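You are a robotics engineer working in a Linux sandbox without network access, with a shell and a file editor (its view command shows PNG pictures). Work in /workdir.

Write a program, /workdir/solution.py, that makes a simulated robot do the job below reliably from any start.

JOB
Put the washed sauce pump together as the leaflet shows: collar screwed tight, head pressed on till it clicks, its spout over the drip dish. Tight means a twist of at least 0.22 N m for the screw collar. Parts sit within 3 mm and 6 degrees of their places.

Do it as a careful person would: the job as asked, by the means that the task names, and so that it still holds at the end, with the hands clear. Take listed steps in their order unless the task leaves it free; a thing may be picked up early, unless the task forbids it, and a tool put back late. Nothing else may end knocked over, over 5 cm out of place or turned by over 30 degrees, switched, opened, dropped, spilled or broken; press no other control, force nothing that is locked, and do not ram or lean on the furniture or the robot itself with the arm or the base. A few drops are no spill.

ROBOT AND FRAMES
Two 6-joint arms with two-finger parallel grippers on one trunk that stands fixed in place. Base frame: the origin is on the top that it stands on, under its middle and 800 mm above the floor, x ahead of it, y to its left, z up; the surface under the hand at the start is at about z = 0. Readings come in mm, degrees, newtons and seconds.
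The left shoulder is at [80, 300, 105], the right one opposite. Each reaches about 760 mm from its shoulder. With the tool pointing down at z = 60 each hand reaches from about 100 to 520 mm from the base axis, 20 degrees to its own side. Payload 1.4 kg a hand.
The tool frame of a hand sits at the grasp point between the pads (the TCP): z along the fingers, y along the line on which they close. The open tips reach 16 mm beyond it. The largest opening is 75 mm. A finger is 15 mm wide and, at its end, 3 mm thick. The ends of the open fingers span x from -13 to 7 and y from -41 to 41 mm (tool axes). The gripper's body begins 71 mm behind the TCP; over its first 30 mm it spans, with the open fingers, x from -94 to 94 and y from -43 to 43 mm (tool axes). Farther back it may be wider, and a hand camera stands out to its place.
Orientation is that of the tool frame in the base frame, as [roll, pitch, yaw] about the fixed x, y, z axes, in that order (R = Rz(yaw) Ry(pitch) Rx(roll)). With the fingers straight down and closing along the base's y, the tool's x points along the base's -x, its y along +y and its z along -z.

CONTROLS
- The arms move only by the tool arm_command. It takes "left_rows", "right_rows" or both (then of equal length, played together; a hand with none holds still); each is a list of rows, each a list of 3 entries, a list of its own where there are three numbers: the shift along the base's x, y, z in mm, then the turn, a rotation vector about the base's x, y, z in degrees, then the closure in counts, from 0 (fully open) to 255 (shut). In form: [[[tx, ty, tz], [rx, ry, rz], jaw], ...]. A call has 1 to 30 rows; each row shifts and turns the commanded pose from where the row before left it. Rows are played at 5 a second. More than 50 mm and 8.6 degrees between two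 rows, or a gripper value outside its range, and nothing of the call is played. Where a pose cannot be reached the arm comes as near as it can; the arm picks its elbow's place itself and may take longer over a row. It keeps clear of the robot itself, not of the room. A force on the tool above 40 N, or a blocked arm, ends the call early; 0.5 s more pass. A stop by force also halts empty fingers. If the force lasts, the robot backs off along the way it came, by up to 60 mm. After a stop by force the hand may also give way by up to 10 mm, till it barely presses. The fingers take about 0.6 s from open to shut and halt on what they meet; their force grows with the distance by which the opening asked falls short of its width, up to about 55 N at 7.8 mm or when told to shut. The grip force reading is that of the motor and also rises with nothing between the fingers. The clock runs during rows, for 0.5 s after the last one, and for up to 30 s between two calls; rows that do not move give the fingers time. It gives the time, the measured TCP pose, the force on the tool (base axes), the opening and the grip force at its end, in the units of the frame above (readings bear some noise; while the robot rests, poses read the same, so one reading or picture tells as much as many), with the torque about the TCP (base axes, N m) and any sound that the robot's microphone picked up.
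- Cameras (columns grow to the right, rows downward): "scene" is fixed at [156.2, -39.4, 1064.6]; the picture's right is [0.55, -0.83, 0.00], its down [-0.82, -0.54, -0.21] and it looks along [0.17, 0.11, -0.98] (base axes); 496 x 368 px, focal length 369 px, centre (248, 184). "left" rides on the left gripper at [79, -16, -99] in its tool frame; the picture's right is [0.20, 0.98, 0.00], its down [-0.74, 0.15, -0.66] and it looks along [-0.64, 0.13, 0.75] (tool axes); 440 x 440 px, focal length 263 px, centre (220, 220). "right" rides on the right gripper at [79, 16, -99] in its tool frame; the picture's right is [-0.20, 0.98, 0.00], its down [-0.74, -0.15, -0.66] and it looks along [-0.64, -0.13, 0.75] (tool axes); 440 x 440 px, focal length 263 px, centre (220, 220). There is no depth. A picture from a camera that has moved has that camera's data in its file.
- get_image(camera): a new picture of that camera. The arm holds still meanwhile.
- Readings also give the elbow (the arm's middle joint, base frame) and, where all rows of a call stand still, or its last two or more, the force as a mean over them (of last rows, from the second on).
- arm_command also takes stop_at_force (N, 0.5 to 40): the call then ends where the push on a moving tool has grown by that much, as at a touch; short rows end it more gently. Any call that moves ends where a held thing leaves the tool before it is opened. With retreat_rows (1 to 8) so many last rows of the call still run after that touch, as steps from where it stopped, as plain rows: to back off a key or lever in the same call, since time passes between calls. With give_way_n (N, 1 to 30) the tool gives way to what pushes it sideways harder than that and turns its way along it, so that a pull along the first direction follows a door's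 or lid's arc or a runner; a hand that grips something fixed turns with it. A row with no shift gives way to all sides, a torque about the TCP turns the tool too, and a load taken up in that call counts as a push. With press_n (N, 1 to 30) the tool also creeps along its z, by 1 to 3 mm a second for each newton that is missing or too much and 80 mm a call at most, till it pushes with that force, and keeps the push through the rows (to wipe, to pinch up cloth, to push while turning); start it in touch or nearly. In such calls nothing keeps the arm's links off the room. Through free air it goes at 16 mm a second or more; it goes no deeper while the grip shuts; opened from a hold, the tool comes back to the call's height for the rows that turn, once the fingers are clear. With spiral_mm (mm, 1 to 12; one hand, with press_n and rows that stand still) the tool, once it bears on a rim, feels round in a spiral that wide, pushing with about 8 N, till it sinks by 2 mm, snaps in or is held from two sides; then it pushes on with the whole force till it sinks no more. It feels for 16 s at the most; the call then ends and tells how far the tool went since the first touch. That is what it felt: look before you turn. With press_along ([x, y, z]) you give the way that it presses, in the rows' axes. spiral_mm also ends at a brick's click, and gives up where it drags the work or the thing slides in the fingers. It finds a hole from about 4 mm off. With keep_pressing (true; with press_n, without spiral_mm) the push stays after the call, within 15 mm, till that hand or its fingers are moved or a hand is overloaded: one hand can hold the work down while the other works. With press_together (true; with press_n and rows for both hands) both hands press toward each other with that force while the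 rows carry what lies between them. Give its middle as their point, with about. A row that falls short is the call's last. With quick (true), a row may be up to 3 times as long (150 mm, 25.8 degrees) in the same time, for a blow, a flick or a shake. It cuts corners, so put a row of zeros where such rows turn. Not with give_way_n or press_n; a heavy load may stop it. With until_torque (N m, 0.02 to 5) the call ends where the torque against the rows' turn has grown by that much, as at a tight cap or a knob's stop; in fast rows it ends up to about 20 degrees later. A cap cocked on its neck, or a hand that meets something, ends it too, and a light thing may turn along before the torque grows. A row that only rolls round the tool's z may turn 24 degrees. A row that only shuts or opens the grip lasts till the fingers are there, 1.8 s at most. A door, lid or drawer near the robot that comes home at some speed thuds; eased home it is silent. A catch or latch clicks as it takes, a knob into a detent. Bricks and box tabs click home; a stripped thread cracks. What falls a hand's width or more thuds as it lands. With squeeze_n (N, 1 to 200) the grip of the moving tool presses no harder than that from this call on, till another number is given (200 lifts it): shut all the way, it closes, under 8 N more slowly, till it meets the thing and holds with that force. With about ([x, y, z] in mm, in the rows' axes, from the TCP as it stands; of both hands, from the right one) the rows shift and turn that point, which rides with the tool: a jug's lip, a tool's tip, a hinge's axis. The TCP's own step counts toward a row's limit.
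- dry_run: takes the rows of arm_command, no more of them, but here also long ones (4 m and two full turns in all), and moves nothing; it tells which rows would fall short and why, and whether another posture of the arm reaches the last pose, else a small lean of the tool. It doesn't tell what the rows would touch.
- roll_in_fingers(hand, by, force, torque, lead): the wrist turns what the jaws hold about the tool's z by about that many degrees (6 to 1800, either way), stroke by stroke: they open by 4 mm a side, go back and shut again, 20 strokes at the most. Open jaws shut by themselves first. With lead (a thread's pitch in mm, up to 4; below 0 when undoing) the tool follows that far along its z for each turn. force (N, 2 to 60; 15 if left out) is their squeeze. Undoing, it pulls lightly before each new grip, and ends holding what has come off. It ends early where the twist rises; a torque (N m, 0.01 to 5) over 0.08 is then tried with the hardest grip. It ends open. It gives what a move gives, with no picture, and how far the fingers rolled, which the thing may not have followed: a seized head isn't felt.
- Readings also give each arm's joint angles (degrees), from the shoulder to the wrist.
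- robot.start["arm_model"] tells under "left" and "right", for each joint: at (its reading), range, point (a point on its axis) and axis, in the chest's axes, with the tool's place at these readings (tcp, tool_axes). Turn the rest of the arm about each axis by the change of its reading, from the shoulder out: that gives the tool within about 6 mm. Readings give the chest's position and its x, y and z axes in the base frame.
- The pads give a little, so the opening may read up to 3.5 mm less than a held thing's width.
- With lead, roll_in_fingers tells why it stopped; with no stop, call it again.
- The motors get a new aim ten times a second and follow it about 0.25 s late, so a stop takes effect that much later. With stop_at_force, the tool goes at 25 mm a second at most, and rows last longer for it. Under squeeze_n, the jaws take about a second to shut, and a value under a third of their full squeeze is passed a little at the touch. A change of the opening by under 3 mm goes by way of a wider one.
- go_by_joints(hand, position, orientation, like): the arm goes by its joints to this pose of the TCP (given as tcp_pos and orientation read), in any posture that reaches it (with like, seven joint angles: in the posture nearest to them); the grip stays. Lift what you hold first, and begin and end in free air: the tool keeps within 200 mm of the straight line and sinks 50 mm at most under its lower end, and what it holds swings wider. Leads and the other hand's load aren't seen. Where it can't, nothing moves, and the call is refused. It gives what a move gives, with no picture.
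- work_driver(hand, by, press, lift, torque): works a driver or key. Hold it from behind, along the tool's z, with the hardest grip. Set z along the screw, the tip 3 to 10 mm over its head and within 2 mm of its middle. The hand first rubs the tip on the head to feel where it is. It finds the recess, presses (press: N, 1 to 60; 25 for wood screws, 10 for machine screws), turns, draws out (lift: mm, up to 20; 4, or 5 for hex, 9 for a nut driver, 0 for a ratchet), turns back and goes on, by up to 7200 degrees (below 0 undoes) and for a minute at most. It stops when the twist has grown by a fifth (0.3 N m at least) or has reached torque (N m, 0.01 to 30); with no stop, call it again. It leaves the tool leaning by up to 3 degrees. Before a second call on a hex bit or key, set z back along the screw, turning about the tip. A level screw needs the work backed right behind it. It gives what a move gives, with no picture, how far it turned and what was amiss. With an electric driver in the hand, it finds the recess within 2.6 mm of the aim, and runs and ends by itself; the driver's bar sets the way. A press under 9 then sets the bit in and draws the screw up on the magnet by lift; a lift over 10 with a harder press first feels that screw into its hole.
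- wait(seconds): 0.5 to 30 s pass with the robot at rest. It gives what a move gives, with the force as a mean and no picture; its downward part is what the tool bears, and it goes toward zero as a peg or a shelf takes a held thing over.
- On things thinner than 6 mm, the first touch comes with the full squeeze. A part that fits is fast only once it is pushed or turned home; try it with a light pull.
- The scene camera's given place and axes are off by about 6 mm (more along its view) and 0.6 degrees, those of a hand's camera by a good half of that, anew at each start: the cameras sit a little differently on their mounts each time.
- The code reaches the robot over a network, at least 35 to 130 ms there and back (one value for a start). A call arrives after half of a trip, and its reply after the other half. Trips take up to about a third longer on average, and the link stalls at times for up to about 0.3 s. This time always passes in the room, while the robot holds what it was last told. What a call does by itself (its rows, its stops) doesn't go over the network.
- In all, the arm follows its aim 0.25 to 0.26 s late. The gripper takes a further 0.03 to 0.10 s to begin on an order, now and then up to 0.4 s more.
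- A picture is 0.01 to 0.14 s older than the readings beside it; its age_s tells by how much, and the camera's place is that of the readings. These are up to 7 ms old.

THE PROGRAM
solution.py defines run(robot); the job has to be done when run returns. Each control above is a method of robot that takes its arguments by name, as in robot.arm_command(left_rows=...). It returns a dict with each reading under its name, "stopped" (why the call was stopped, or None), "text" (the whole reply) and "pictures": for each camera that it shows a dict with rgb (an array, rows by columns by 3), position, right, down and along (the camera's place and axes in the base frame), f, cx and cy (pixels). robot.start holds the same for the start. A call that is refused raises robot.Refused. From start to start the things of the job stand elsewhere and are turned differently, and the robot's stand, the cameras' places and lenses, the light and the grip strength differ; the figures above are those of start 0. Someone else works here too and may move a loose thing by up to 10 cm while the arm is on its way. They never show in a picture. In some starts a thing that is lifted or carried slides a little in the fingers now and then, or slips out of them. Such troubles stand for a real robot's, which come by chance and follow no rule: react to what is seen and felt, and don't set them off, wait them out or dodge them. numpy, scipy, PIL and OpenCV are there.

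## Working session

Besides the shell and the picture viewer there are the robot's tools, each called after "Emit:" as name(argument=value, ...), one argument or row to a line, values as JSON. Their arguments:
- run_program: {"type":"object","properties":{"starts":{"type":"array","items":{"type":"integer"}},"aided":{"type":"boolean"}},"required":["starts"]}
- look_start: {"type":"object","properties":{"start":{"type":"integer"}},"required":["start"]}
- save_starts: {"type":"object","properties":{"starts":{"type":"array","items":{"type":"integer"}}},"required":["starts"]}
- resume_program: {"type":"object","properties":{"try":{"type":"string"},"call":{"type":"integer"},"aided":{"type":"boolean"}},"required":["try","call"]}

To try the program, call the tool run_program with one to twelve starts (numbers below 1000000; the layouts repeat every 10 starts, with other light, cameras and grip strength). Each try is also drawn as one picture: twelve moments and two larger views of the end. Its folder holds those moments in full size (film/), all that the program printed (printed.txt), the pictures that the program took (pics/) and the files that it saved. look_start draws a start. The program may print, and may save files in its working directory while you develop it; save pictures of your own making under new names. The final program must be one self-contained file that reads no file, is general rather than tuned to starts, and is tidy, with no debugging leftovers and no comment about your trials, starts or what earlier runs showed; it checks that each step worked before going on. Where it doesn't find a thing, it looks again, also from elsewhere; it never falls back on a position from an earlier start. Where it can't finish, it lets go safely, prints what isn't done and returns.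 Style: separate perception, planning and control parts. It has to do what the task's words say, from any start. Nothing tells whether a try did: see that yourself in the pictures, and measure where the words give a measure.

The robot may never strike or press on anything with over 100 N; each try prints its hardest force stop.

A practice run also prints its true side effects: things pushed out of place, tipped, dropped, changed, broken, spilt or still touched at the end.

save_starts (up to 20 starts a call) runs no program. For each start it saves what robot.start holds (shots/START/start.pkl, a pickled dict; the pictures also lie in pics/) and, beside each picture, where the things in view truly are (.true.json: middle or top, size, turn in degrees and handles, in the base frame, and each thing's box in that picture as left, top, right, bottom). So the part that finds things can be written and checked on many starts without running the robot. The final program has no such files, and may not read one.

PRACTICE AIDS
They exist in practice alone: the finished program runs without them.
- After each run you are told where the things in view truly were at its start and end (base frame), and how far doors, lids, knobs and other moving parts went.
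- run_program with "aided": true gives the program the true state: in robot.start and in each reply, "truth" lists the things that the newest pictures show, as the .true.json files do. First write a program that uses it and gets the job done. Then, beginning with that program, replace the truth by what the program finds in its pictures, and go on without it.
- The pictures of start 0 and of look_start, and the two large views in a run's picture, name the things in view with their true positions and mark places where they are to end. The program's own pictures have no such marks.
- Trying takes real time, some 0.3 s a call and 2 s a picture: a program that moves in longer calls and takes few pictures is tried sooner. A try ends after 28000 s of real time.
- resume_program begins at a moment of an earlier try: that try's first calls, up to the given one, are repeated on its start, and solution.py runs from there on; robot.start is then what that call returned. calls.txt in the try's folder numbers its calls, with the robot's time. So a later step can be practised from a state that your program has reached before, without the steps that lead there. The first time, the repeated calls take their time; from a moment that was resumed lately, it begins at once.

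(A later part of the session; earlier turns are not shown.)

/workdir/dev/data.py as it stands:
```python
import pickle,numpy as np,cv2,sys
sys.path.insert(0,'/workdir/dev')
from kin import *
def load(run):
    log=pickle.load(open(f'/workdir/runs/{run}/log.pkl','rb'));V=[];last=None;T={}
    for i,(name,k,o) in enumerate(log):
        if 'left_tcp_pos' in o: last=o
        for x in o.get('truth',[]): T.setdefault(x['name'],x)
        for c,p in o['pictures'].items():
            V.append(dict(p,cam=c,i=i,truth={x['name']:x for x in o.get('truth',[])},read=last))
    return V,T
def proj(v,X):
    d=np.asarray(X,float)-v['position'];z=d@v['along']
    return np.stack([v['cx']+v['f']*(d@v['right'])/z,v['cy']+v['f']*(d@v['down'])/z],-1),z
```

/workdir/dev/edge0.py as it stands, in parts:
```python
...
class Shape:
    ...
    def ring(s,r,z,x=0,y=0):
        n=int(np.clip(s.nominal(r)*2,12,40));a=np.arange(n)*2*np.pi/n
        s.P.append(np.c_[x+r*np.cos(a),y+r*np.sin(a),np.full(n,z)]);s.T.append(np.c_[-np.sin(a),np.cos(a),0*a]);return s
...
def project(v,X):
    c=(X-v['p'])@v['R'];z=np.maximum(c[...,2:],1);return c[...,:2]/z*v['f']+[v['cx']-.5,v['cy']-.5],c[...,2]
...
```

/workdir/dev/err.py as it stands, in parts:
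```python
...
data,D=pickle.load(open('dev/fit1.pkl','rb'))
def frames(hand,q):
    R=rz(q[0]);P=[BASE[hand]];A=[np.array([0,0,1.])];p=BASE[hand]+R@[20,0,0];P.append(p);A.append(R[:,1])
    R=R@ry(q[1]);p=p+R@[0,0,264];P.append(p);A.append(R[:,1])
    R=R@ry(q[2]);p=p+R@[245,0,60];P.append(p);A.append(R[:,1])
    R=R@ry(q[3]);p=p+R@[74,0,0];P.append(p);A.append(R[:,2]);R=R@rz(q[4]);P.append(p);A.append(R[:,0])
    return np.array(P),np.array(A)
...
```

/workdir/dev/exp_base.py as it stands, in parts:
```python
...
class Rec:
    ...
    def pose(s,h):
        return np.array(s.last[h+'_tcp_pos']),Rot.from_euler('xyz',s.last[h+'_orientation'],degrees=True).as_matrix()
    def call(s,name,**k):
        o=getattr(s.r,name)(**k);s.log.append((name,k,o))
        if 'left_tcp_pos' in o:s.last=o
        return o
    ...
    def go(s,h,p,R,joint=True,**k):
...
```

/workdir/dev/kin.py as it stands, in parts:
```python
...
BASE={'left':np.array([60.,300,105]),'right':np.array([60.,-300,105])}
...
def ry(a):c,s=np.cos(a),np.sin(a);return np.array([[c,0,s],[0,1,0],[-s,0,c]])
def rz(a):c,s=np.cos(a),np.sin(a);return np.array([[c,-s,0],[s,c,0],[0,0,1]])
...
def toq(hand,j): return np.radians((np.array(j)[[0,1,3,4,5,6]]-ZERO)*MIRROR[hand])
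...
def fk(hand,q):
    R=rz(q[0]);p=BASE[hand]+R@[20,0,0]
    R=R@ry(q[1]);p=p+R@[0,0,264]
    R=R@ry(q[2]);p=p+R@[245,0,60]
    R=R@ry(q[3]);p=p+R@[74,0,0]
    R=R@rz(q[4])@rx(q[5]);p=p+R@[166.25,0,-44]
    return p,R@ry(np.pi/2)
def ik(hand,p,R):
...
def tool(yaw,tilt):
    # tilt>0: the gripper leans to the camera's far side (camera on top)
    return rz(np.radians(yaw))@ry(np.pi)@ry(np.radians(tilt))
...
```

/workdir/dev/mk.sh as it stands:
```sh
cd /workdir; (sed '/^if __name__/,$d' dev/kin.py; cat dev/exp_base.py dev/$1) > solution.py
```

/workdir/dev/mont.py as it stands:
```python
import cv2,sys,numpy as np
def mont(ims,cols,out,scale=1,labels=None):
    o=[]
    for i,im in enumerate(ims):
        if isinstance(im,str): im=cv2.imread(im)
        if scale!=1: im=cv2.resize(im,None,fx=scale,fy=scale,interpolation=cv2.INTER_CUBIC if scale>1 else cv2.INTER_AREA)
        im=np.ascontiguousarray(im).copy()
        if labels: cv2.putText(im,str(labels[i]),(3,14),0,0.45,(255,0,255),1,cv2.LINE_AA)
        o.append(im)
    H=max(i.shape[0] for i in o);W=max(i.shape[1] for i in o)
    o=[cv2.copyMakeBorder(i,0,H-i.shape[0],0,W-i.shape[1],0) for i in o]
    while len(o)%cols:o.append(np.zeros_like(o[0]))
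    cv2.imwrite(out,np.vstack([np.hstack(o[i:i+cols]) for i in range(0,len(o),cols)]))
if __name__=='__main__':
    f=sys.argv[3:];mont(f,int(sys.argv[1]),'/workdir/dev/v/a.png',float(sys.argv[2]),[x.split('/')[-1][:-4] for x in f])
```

```bash
cd /workdir; cat > dev/err2.py <<'E'
from err import *
def grav(h,q):
    P,A=frames(h,q);p,R=fk(h,q)
    cm=[(1,(P[1]+P[2])/2,1.47),(2,(P[2]+P[3])/2,.98),(3,(P[3]+P[4])/2,.47),(4,P[4],.4),(5,P[4]+R[:,2]*75,.7)]
    return np.array([sum(np.cross(c-P[j],[0,0,-9.81*m])@A[j] for k,c,m in cm if k>=j) for j in range(6)])/1000
def rows(run,h):
    V=data[run][0];log=pickle.load(open(f'runs/{run}/log.pkl','rb'));out=[]
    for v in V:
        if v['cam']!=h or v['q'][0]<.55 or v['q'][1]<100: continue
        q=toq(h,v['read'][h+'_joint angles']);P,A=frames(h,q)
        prev=[toq(h,o[h+'_joint angles']) for _,_,o in log[:v['i']] if 'left_tcp_pos' in o]
        prev=[x for x in prev if np.abs(x-q).max()>.01];mv=np.tanh((q-prev[-1])/.02) if prev else np.zeros(6)
        e=np.r_[v['p']-v['p0'],Rot.from_matrix(v['R']@v['R0'].T).as_rotvec()];j=np.vstack([np.cross(A,v['p0']-P).T,A.T])
        Rt=fk(h,q)[1];M=np.zeros((6,6));M[:3,:3]=Rt;M[3:,3:]=Rt
        out.append(dict(e=e,j=j,M=M,q=q,g=grav(h,q),mv=mv,C=v['q'][2]*4,i=v['i']))
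    return out
if __name__=='__main__':
 RW={(run,h):rows(run,h) for run in data for h in BASE}
 rad=np.radians
 feats={'off':(lambda r:r['j'],[rad(2)]*6),'mount':(lambda r:r['M'],[2.5]*3+[rad(.3)]*3),'grav':(lambda r:r['j']*r['g'],rad([1,.3,.3,1,1,1])),'gsign':(lambda r:r['j']*np.tanh(r['g']/.05),[rad(.5)]*6),
  'mv':(lambda r:r['j']*r['mv'],[rad(.5)]*6),'gain':(lambda r:r['j']*r['q'],[.02]*6),'sin':(lambda r:np.c_[r['j']*np.sin(r['q']),r['j']*np.cos(r['q'])],[.01]*12),'sin2':(lambda r:np.c_[r['j']*np.sin(2*r['q']),r['j']*np.cos(2*r['q'])],[.005]*12),'base':(lambda r:np.eye(6),[2]*3+[.005]*3)}
 for use in (['off','mount'],['off','mount','grav'],['off','mount','mv'],['off','mount','gain'],['off','mount','gsign'],['off','mount','sin'],['off','mount','sin2'],['off','mount','base'],['off','mount','grav','mv'],['off','mount','grav','mv','gain']):
  tot=0;show=[];RR=[]
  for key,W in RW.items():
    sd=np.concatenate([feats[u][1] for u in use]);best=None
    for s in (.03,.06,.1,.15,.25,.4):
        A=np.vstack([np.hstack([feats[u][0](r) for u in use]) for r in W]);e=np.concatenate([r['e'] for r in W])
        from scipy.linalg import block_diag
        N=block_diag(*[r['C']+r['j']@r['j'].T*rad(s)**2 for r in W]);K=(A*sd**2)@A.T+N
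        ll=-.5*e@np.linalg.solve(K,e)-.5*np.linalg.slogdet(K)[1]
        if best is None or ll>best[0]: best=(ll,s,sd**2*(A.T@np.linalg.solve(K,e)),A)
    tot+=best[0];show.append((key,len(W),best[1],best[2]));RR.append((e-best[3]@best[2]).reshape(-1,6))
  RR=np.vstack(RR);print(use,round(tot),[x[2] for x in show],'median res mm',np.median(np.abs(RR[:,:3]),0),'deg',np.degrees(np.median(np.abs(RR[:,3:]),0)))
 for k,n,s,x in show: print(k,n,'off',np.degrees(x[:6]),'mount',x[6:9],np.degrees(x[9:12]),'\n      grav',np.degrees(x[12:18]),'mv',np.degrees(x[18:24]),'gain%',100*x[24:30])
 print(np.array([r['g'] for r in W]).std(0),np.array([r['g'] for r in W]).mean(0))
E
python3 dev/err2.py
```

```text
['off', 'mount'] 1582 [0.25, 0.4, 0.1, 0.15, 0.15, 0.25] median res mm [1.21 1.34 1.08] deg [0.26 0.28 0.14]
['off', 'mount', 'grav'] 1657 [0.15, 0.4, 0.1, 0.15, 0.15, 0.25] median res mm [1.19 1.2  0.75] deg [0.23 0.24 0.13]
['off', 'mount', 'mv'] 1556 [0.25, 0.4, 0.06, 0.15, 0.15, 0.25] median res mm [1.13 1.15 1.  ] deg [0.26 0.26 0.1 ]
['off', 'mount', 'gain'] 1624 [0.15, 0.4, 0.1, 0.15, 0.1, 0.25] median res mm [1.09 1.17 0.73] deg [0.21 0.24 0.16]
['off', 'mount', 'gsign'] 1603 [0.25, 0.4, 0.1, 0.15, 0.15, 0.25] median res mm [1.29 1.36 1.02] deg [0.27 0.26 0.14]
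['off', 'mount', 'sin'] 1635 [0.15, 0.4, 0.1, 0.15, 0.15, 0.25] median res mm [1.11 1.14 0.8 ] deg [0.21 0.23 0.17]
['off', 'mount', 'sin2'] 1635 [0.15, 0.4, 0.1, 0.15, 0.15, 0.25] median res mm [1.14 1.09 0.75] deg [0.21 0.24 0.15]
['off', 'mount', 'base'] 1716 [0.25, 0.4, 0.1, 0.1, 0.1, 0.25] median res mm [1.14 1.19 0.89] deg [0.22 0.25 0.15]
['off', 'mount', 'grav', 'mv'] 1633 [0.15, 0.4, 0.06, 0.15, 0.1, 0.25] median res mm [1.   1.15 0.82] deg [0.21 0.22 0.1 ]
['off', 'mount', 'grav', 'mv', 'gain'] 1617 [0.15, 0.4, 0.06, 0.1, 0.1, 0.25] median res mm [1.1  1.2  0.75] deg [0.22 0.22 0.11]
('004_start8', 'left') 38 off [-0.46 -0.51  0.44 -1.49  0.49  0.  ] mount [ 0.1  -1.18 -0.11] [0.16 0.05 0.03] 
      grav [0.   0.05 0.02 0.42 0.35 0.  ] mv [-0.13 -0.02 -0.02 -0.04 -0.06  0.  ] gain% [-0.26  0.71  0.09  0.93  0.71  0.17]
('004_start8', 'right') 15 off [ 1.51 -2.88 -0.24 -0.81 -0.74 -0.03] mount [-6.27  1.31  0.08] [-0.31  0.35 -0.06] 
      grav [ 0.    0.23  0.06 -2.93  0.59 -0.  ] mv [0.09 0.15 0.31 0.01 0.11 0.1 ] gain% [ 0.95  0.49  0.42 -1.88 -2.54 -0.78]
('004_start3', 'left') 20 off [-0.54 -0.32  0.02  0.55  0.68  0.48] mount [ 3.09 -3.91 -9.73] [-0.03  0.25  0.12] 
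      grav [ 0.   -0.01  0.06 -0.46  0.03 -0.  ] mv [-0.13  0.01  0.04  0.   -0.    0.02] gain% [-0.16  0.42 -0.55 -1.1  -0.36  0.09]
('004_start3', 'right') 33 off [ 0.18  0.71 -2.16 -0.04 -1.02 -0.2 ] mount [ 0.48 -0.04 -6.04] [ 0.23  0.07 -0.01] 
      grav [ 0.    0.04  0.18  0.6   1.29 -0.  ] mv [-0.18 -0.04 -0.03 -0.02  0.02 -0.04] gain% [-0.33  0.11  0.32  1.58  0.77  0.17]
('004_start15', 'left') 33 off [-0.34 -0.78 -0.28 -0.39  0.72 -1.36] mount [ 2.07 -1.32 -7.46] [-0.29 -0.02  0.01] 
      grav [0.   0.06 0.08 0.21 0.35 0.  ] mv [-0.13 -0.11 -0.01 -0.02 -0.01  0.01] gain% [ 0.5   1.63  0.42 -0.01 -0.13 -0.07]
('004_start15', 'right') 34 off [-0.51 -1.65  1.72 -1.81  1.03 -0.25] mount [ 3.64  2.98 -7.09] [ 0.   -0.04 -0.08] 
      grav [ 0.    0.1  -0.06  0.72 -0.06  0.  ] mv [-0.09  0.05 -0.09  0.01 -0.07  0.03] gain% [ 0.39  0.31 -0.03  0.85  1.27  0.17]
[0.   2.22 0.19 0.22 0.28 0.  ] [ 0.    8.14  5.29  0.29 -0.09 -0.  ]
```

```bash
cd /workdir; cat > dev/ortho.py <<'E'
from err import *
from mont import mont
def ortho(V,G,S=None,poses=None):
    st=[]
    for v in V:
        u,z=project(v,G);im=cv2.remap(v['rgb'],u[...,0].astype(np.float32),u[...,1].astype(np.float32),cv2.INTER_LINEAR).astype(np.float32)
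        bad=cv2.remap(v['mask'].astype(np.uint8),u[...,0].astype(np.float32),u[...,1].astype(np.float32),cv2.INTER_NEAREST,borderValue=1)>0
        im[bad|(z<30)|(z>420)]=np.nan;st.append(im.astype(np.float16))
    st=np.sort(np.array(st),0);n=(~np.isnan(st)).sum(0);return np.nan_to_num(np.take_along_axis(st,(n//2)[None].clip(0,len(st)-1),0)[0]).astype(np.uint8)[...,::-1]
if __name__=='__main__':
    V,poses=data['004_start15'];V=[v for v in V if v['q'][0]>.6 and v['q'][1]>100]
    x,y=np.meshgrid(np.arange(700,100,-1.),np.arange(450,-350,-1.),indexing='ij');a=ortho(V,np.stack([x,y,0*x+48],-1))
    p,R=poses['pump drying board'];y,x=np.meshgrid(np.arange(150,-150,-.5),np.arange(-150,150,.5),indexing='ij');b=ortho(V,np.stack([x,y,0*x+8],-1)@R.T+p)
    for k in range(0,600,100): b[k,:]=b[:,k]=(255,0,255)
    mont([a,b],2,'dev/v/b.png')
    g=cv2.cvtColor(a,cv2.COLOR_BGR2GRAY).astype(float)
    for row in(165,195,330,480):
        l=g[row-2:row+3].mean(0);e=np.flatnonzero(np.diff((l>115).astype(int)));print(700-row,(450-e-(115-l[e])/(l[e+1]-l[e])).round(1).tolist())
E
python3 dev/ortho.py
```

```text
535 [396.3, 374.7, 333.0, 315.4, 274.3, 250.2, 214.1, 189.1, 153.5, 128.2, 92.4, 67.3, 31.2, 6.5, -29.8, -53.7, -91.5, -115.5, -151.2, -175.6, -205.0, -221.0]
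505 [394.8, 371.1, 330.4, 320.4, 271.9, 247.4, 211.0, 186.3, 150.7, 125.8, 89.7, 65.4, 29.3, 4.6, -33.5, -54.7, -94.7, -116.5, -124.5, -180.1, -207.9, -223.4]
370 [425.1, 385.1, 360.5, 321.5, 298.0, 260.7, 238.3, 208.9, 81.4, 79.4, -36.3, -43.9, -68.6, -106.3, -125.3, -163.0, -165.7, -166.2, -168.9, -169.5, -178.8, -202.4, -206.9, -286.9, -303.0, -308.9]
220 [406.0, 370.5, 348.9, 311.1, 286.3, 249.6, 224.4, 216.1, 202.0, 23.8, -40.3, -55.6, -83.9, -117.8, -144.3, -178.0, -204.0, -219.9, -248.4, -256.9, -287.7, -297.5, -308.7, -322.6]
```

View /workdir/dev/v/b.png

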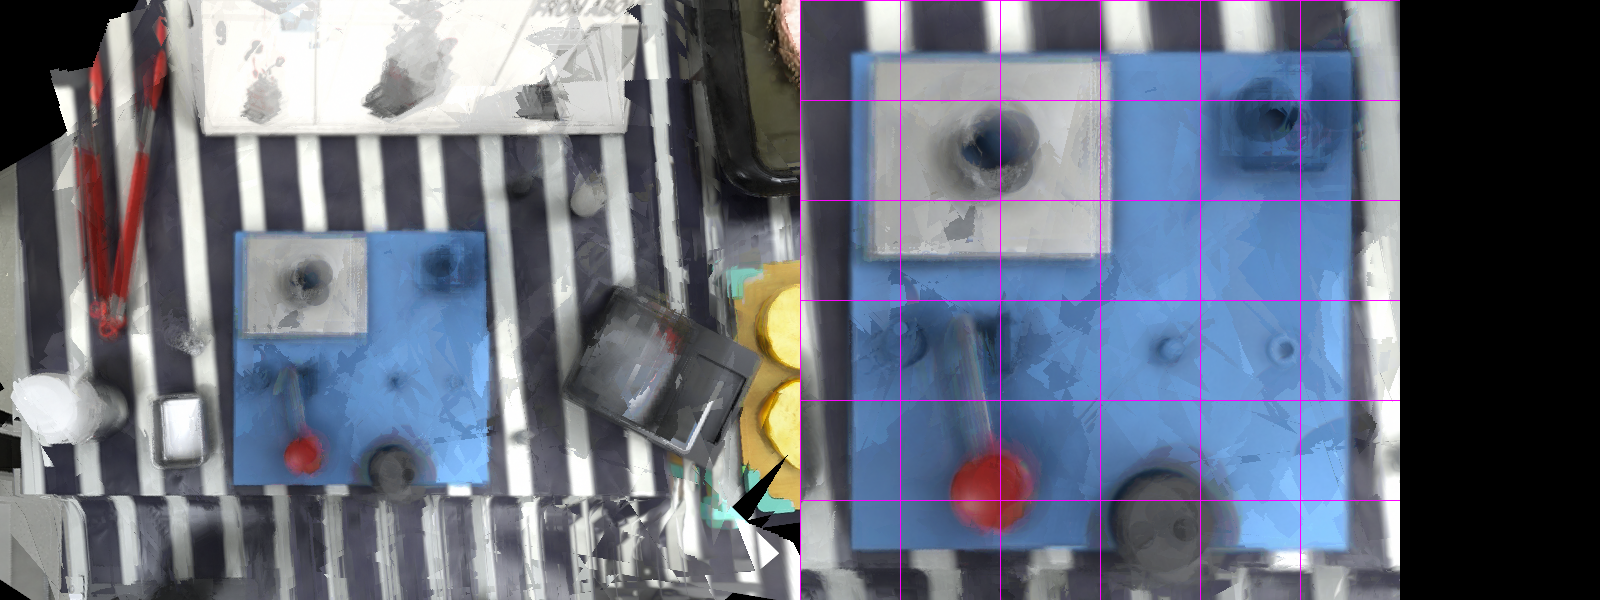

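```bash
cd /workdir; python3 - <<'E'
import sys;sys.path.insert(0,'dev')
from data import *
from mont import mont
V,T=load('004_start8');ims=[];lab=[]
for h in('left','right'):
    W=[v for v in V if v['cam']==h][-4:];print([v['read'][h+'_finger_gap'] for v in W])
    for v in (W[0],W[3]) if h=='left' else (W[0],):
        im=(255*(v['rgb'][140:,:,::-1]/255.)**.5).astype(np.uint8);im=cv2.resize(im,None,fx=2,fy=2,interpolation=cv2.INTER_CUBIC);ims.append(im)
V,T=load('003_start8');v=[v for v in V if v['cam']=='right'][4]
ims.append(cv2.resize((255*(v['rgb'][200:350,150:370,::-1]/255.)**.5).astype(np.uint8),None,fx=4,fy=4,interpolation=cv2.INTER_CUBIC))
mont(ims,2,'dev/v/b.png')
E
```

```text
[75.1, 49.0, 25.0, 0.3]
[75.0, 49.2, 24.9, 0.1]
```

View /workdir/dev/v/b.png

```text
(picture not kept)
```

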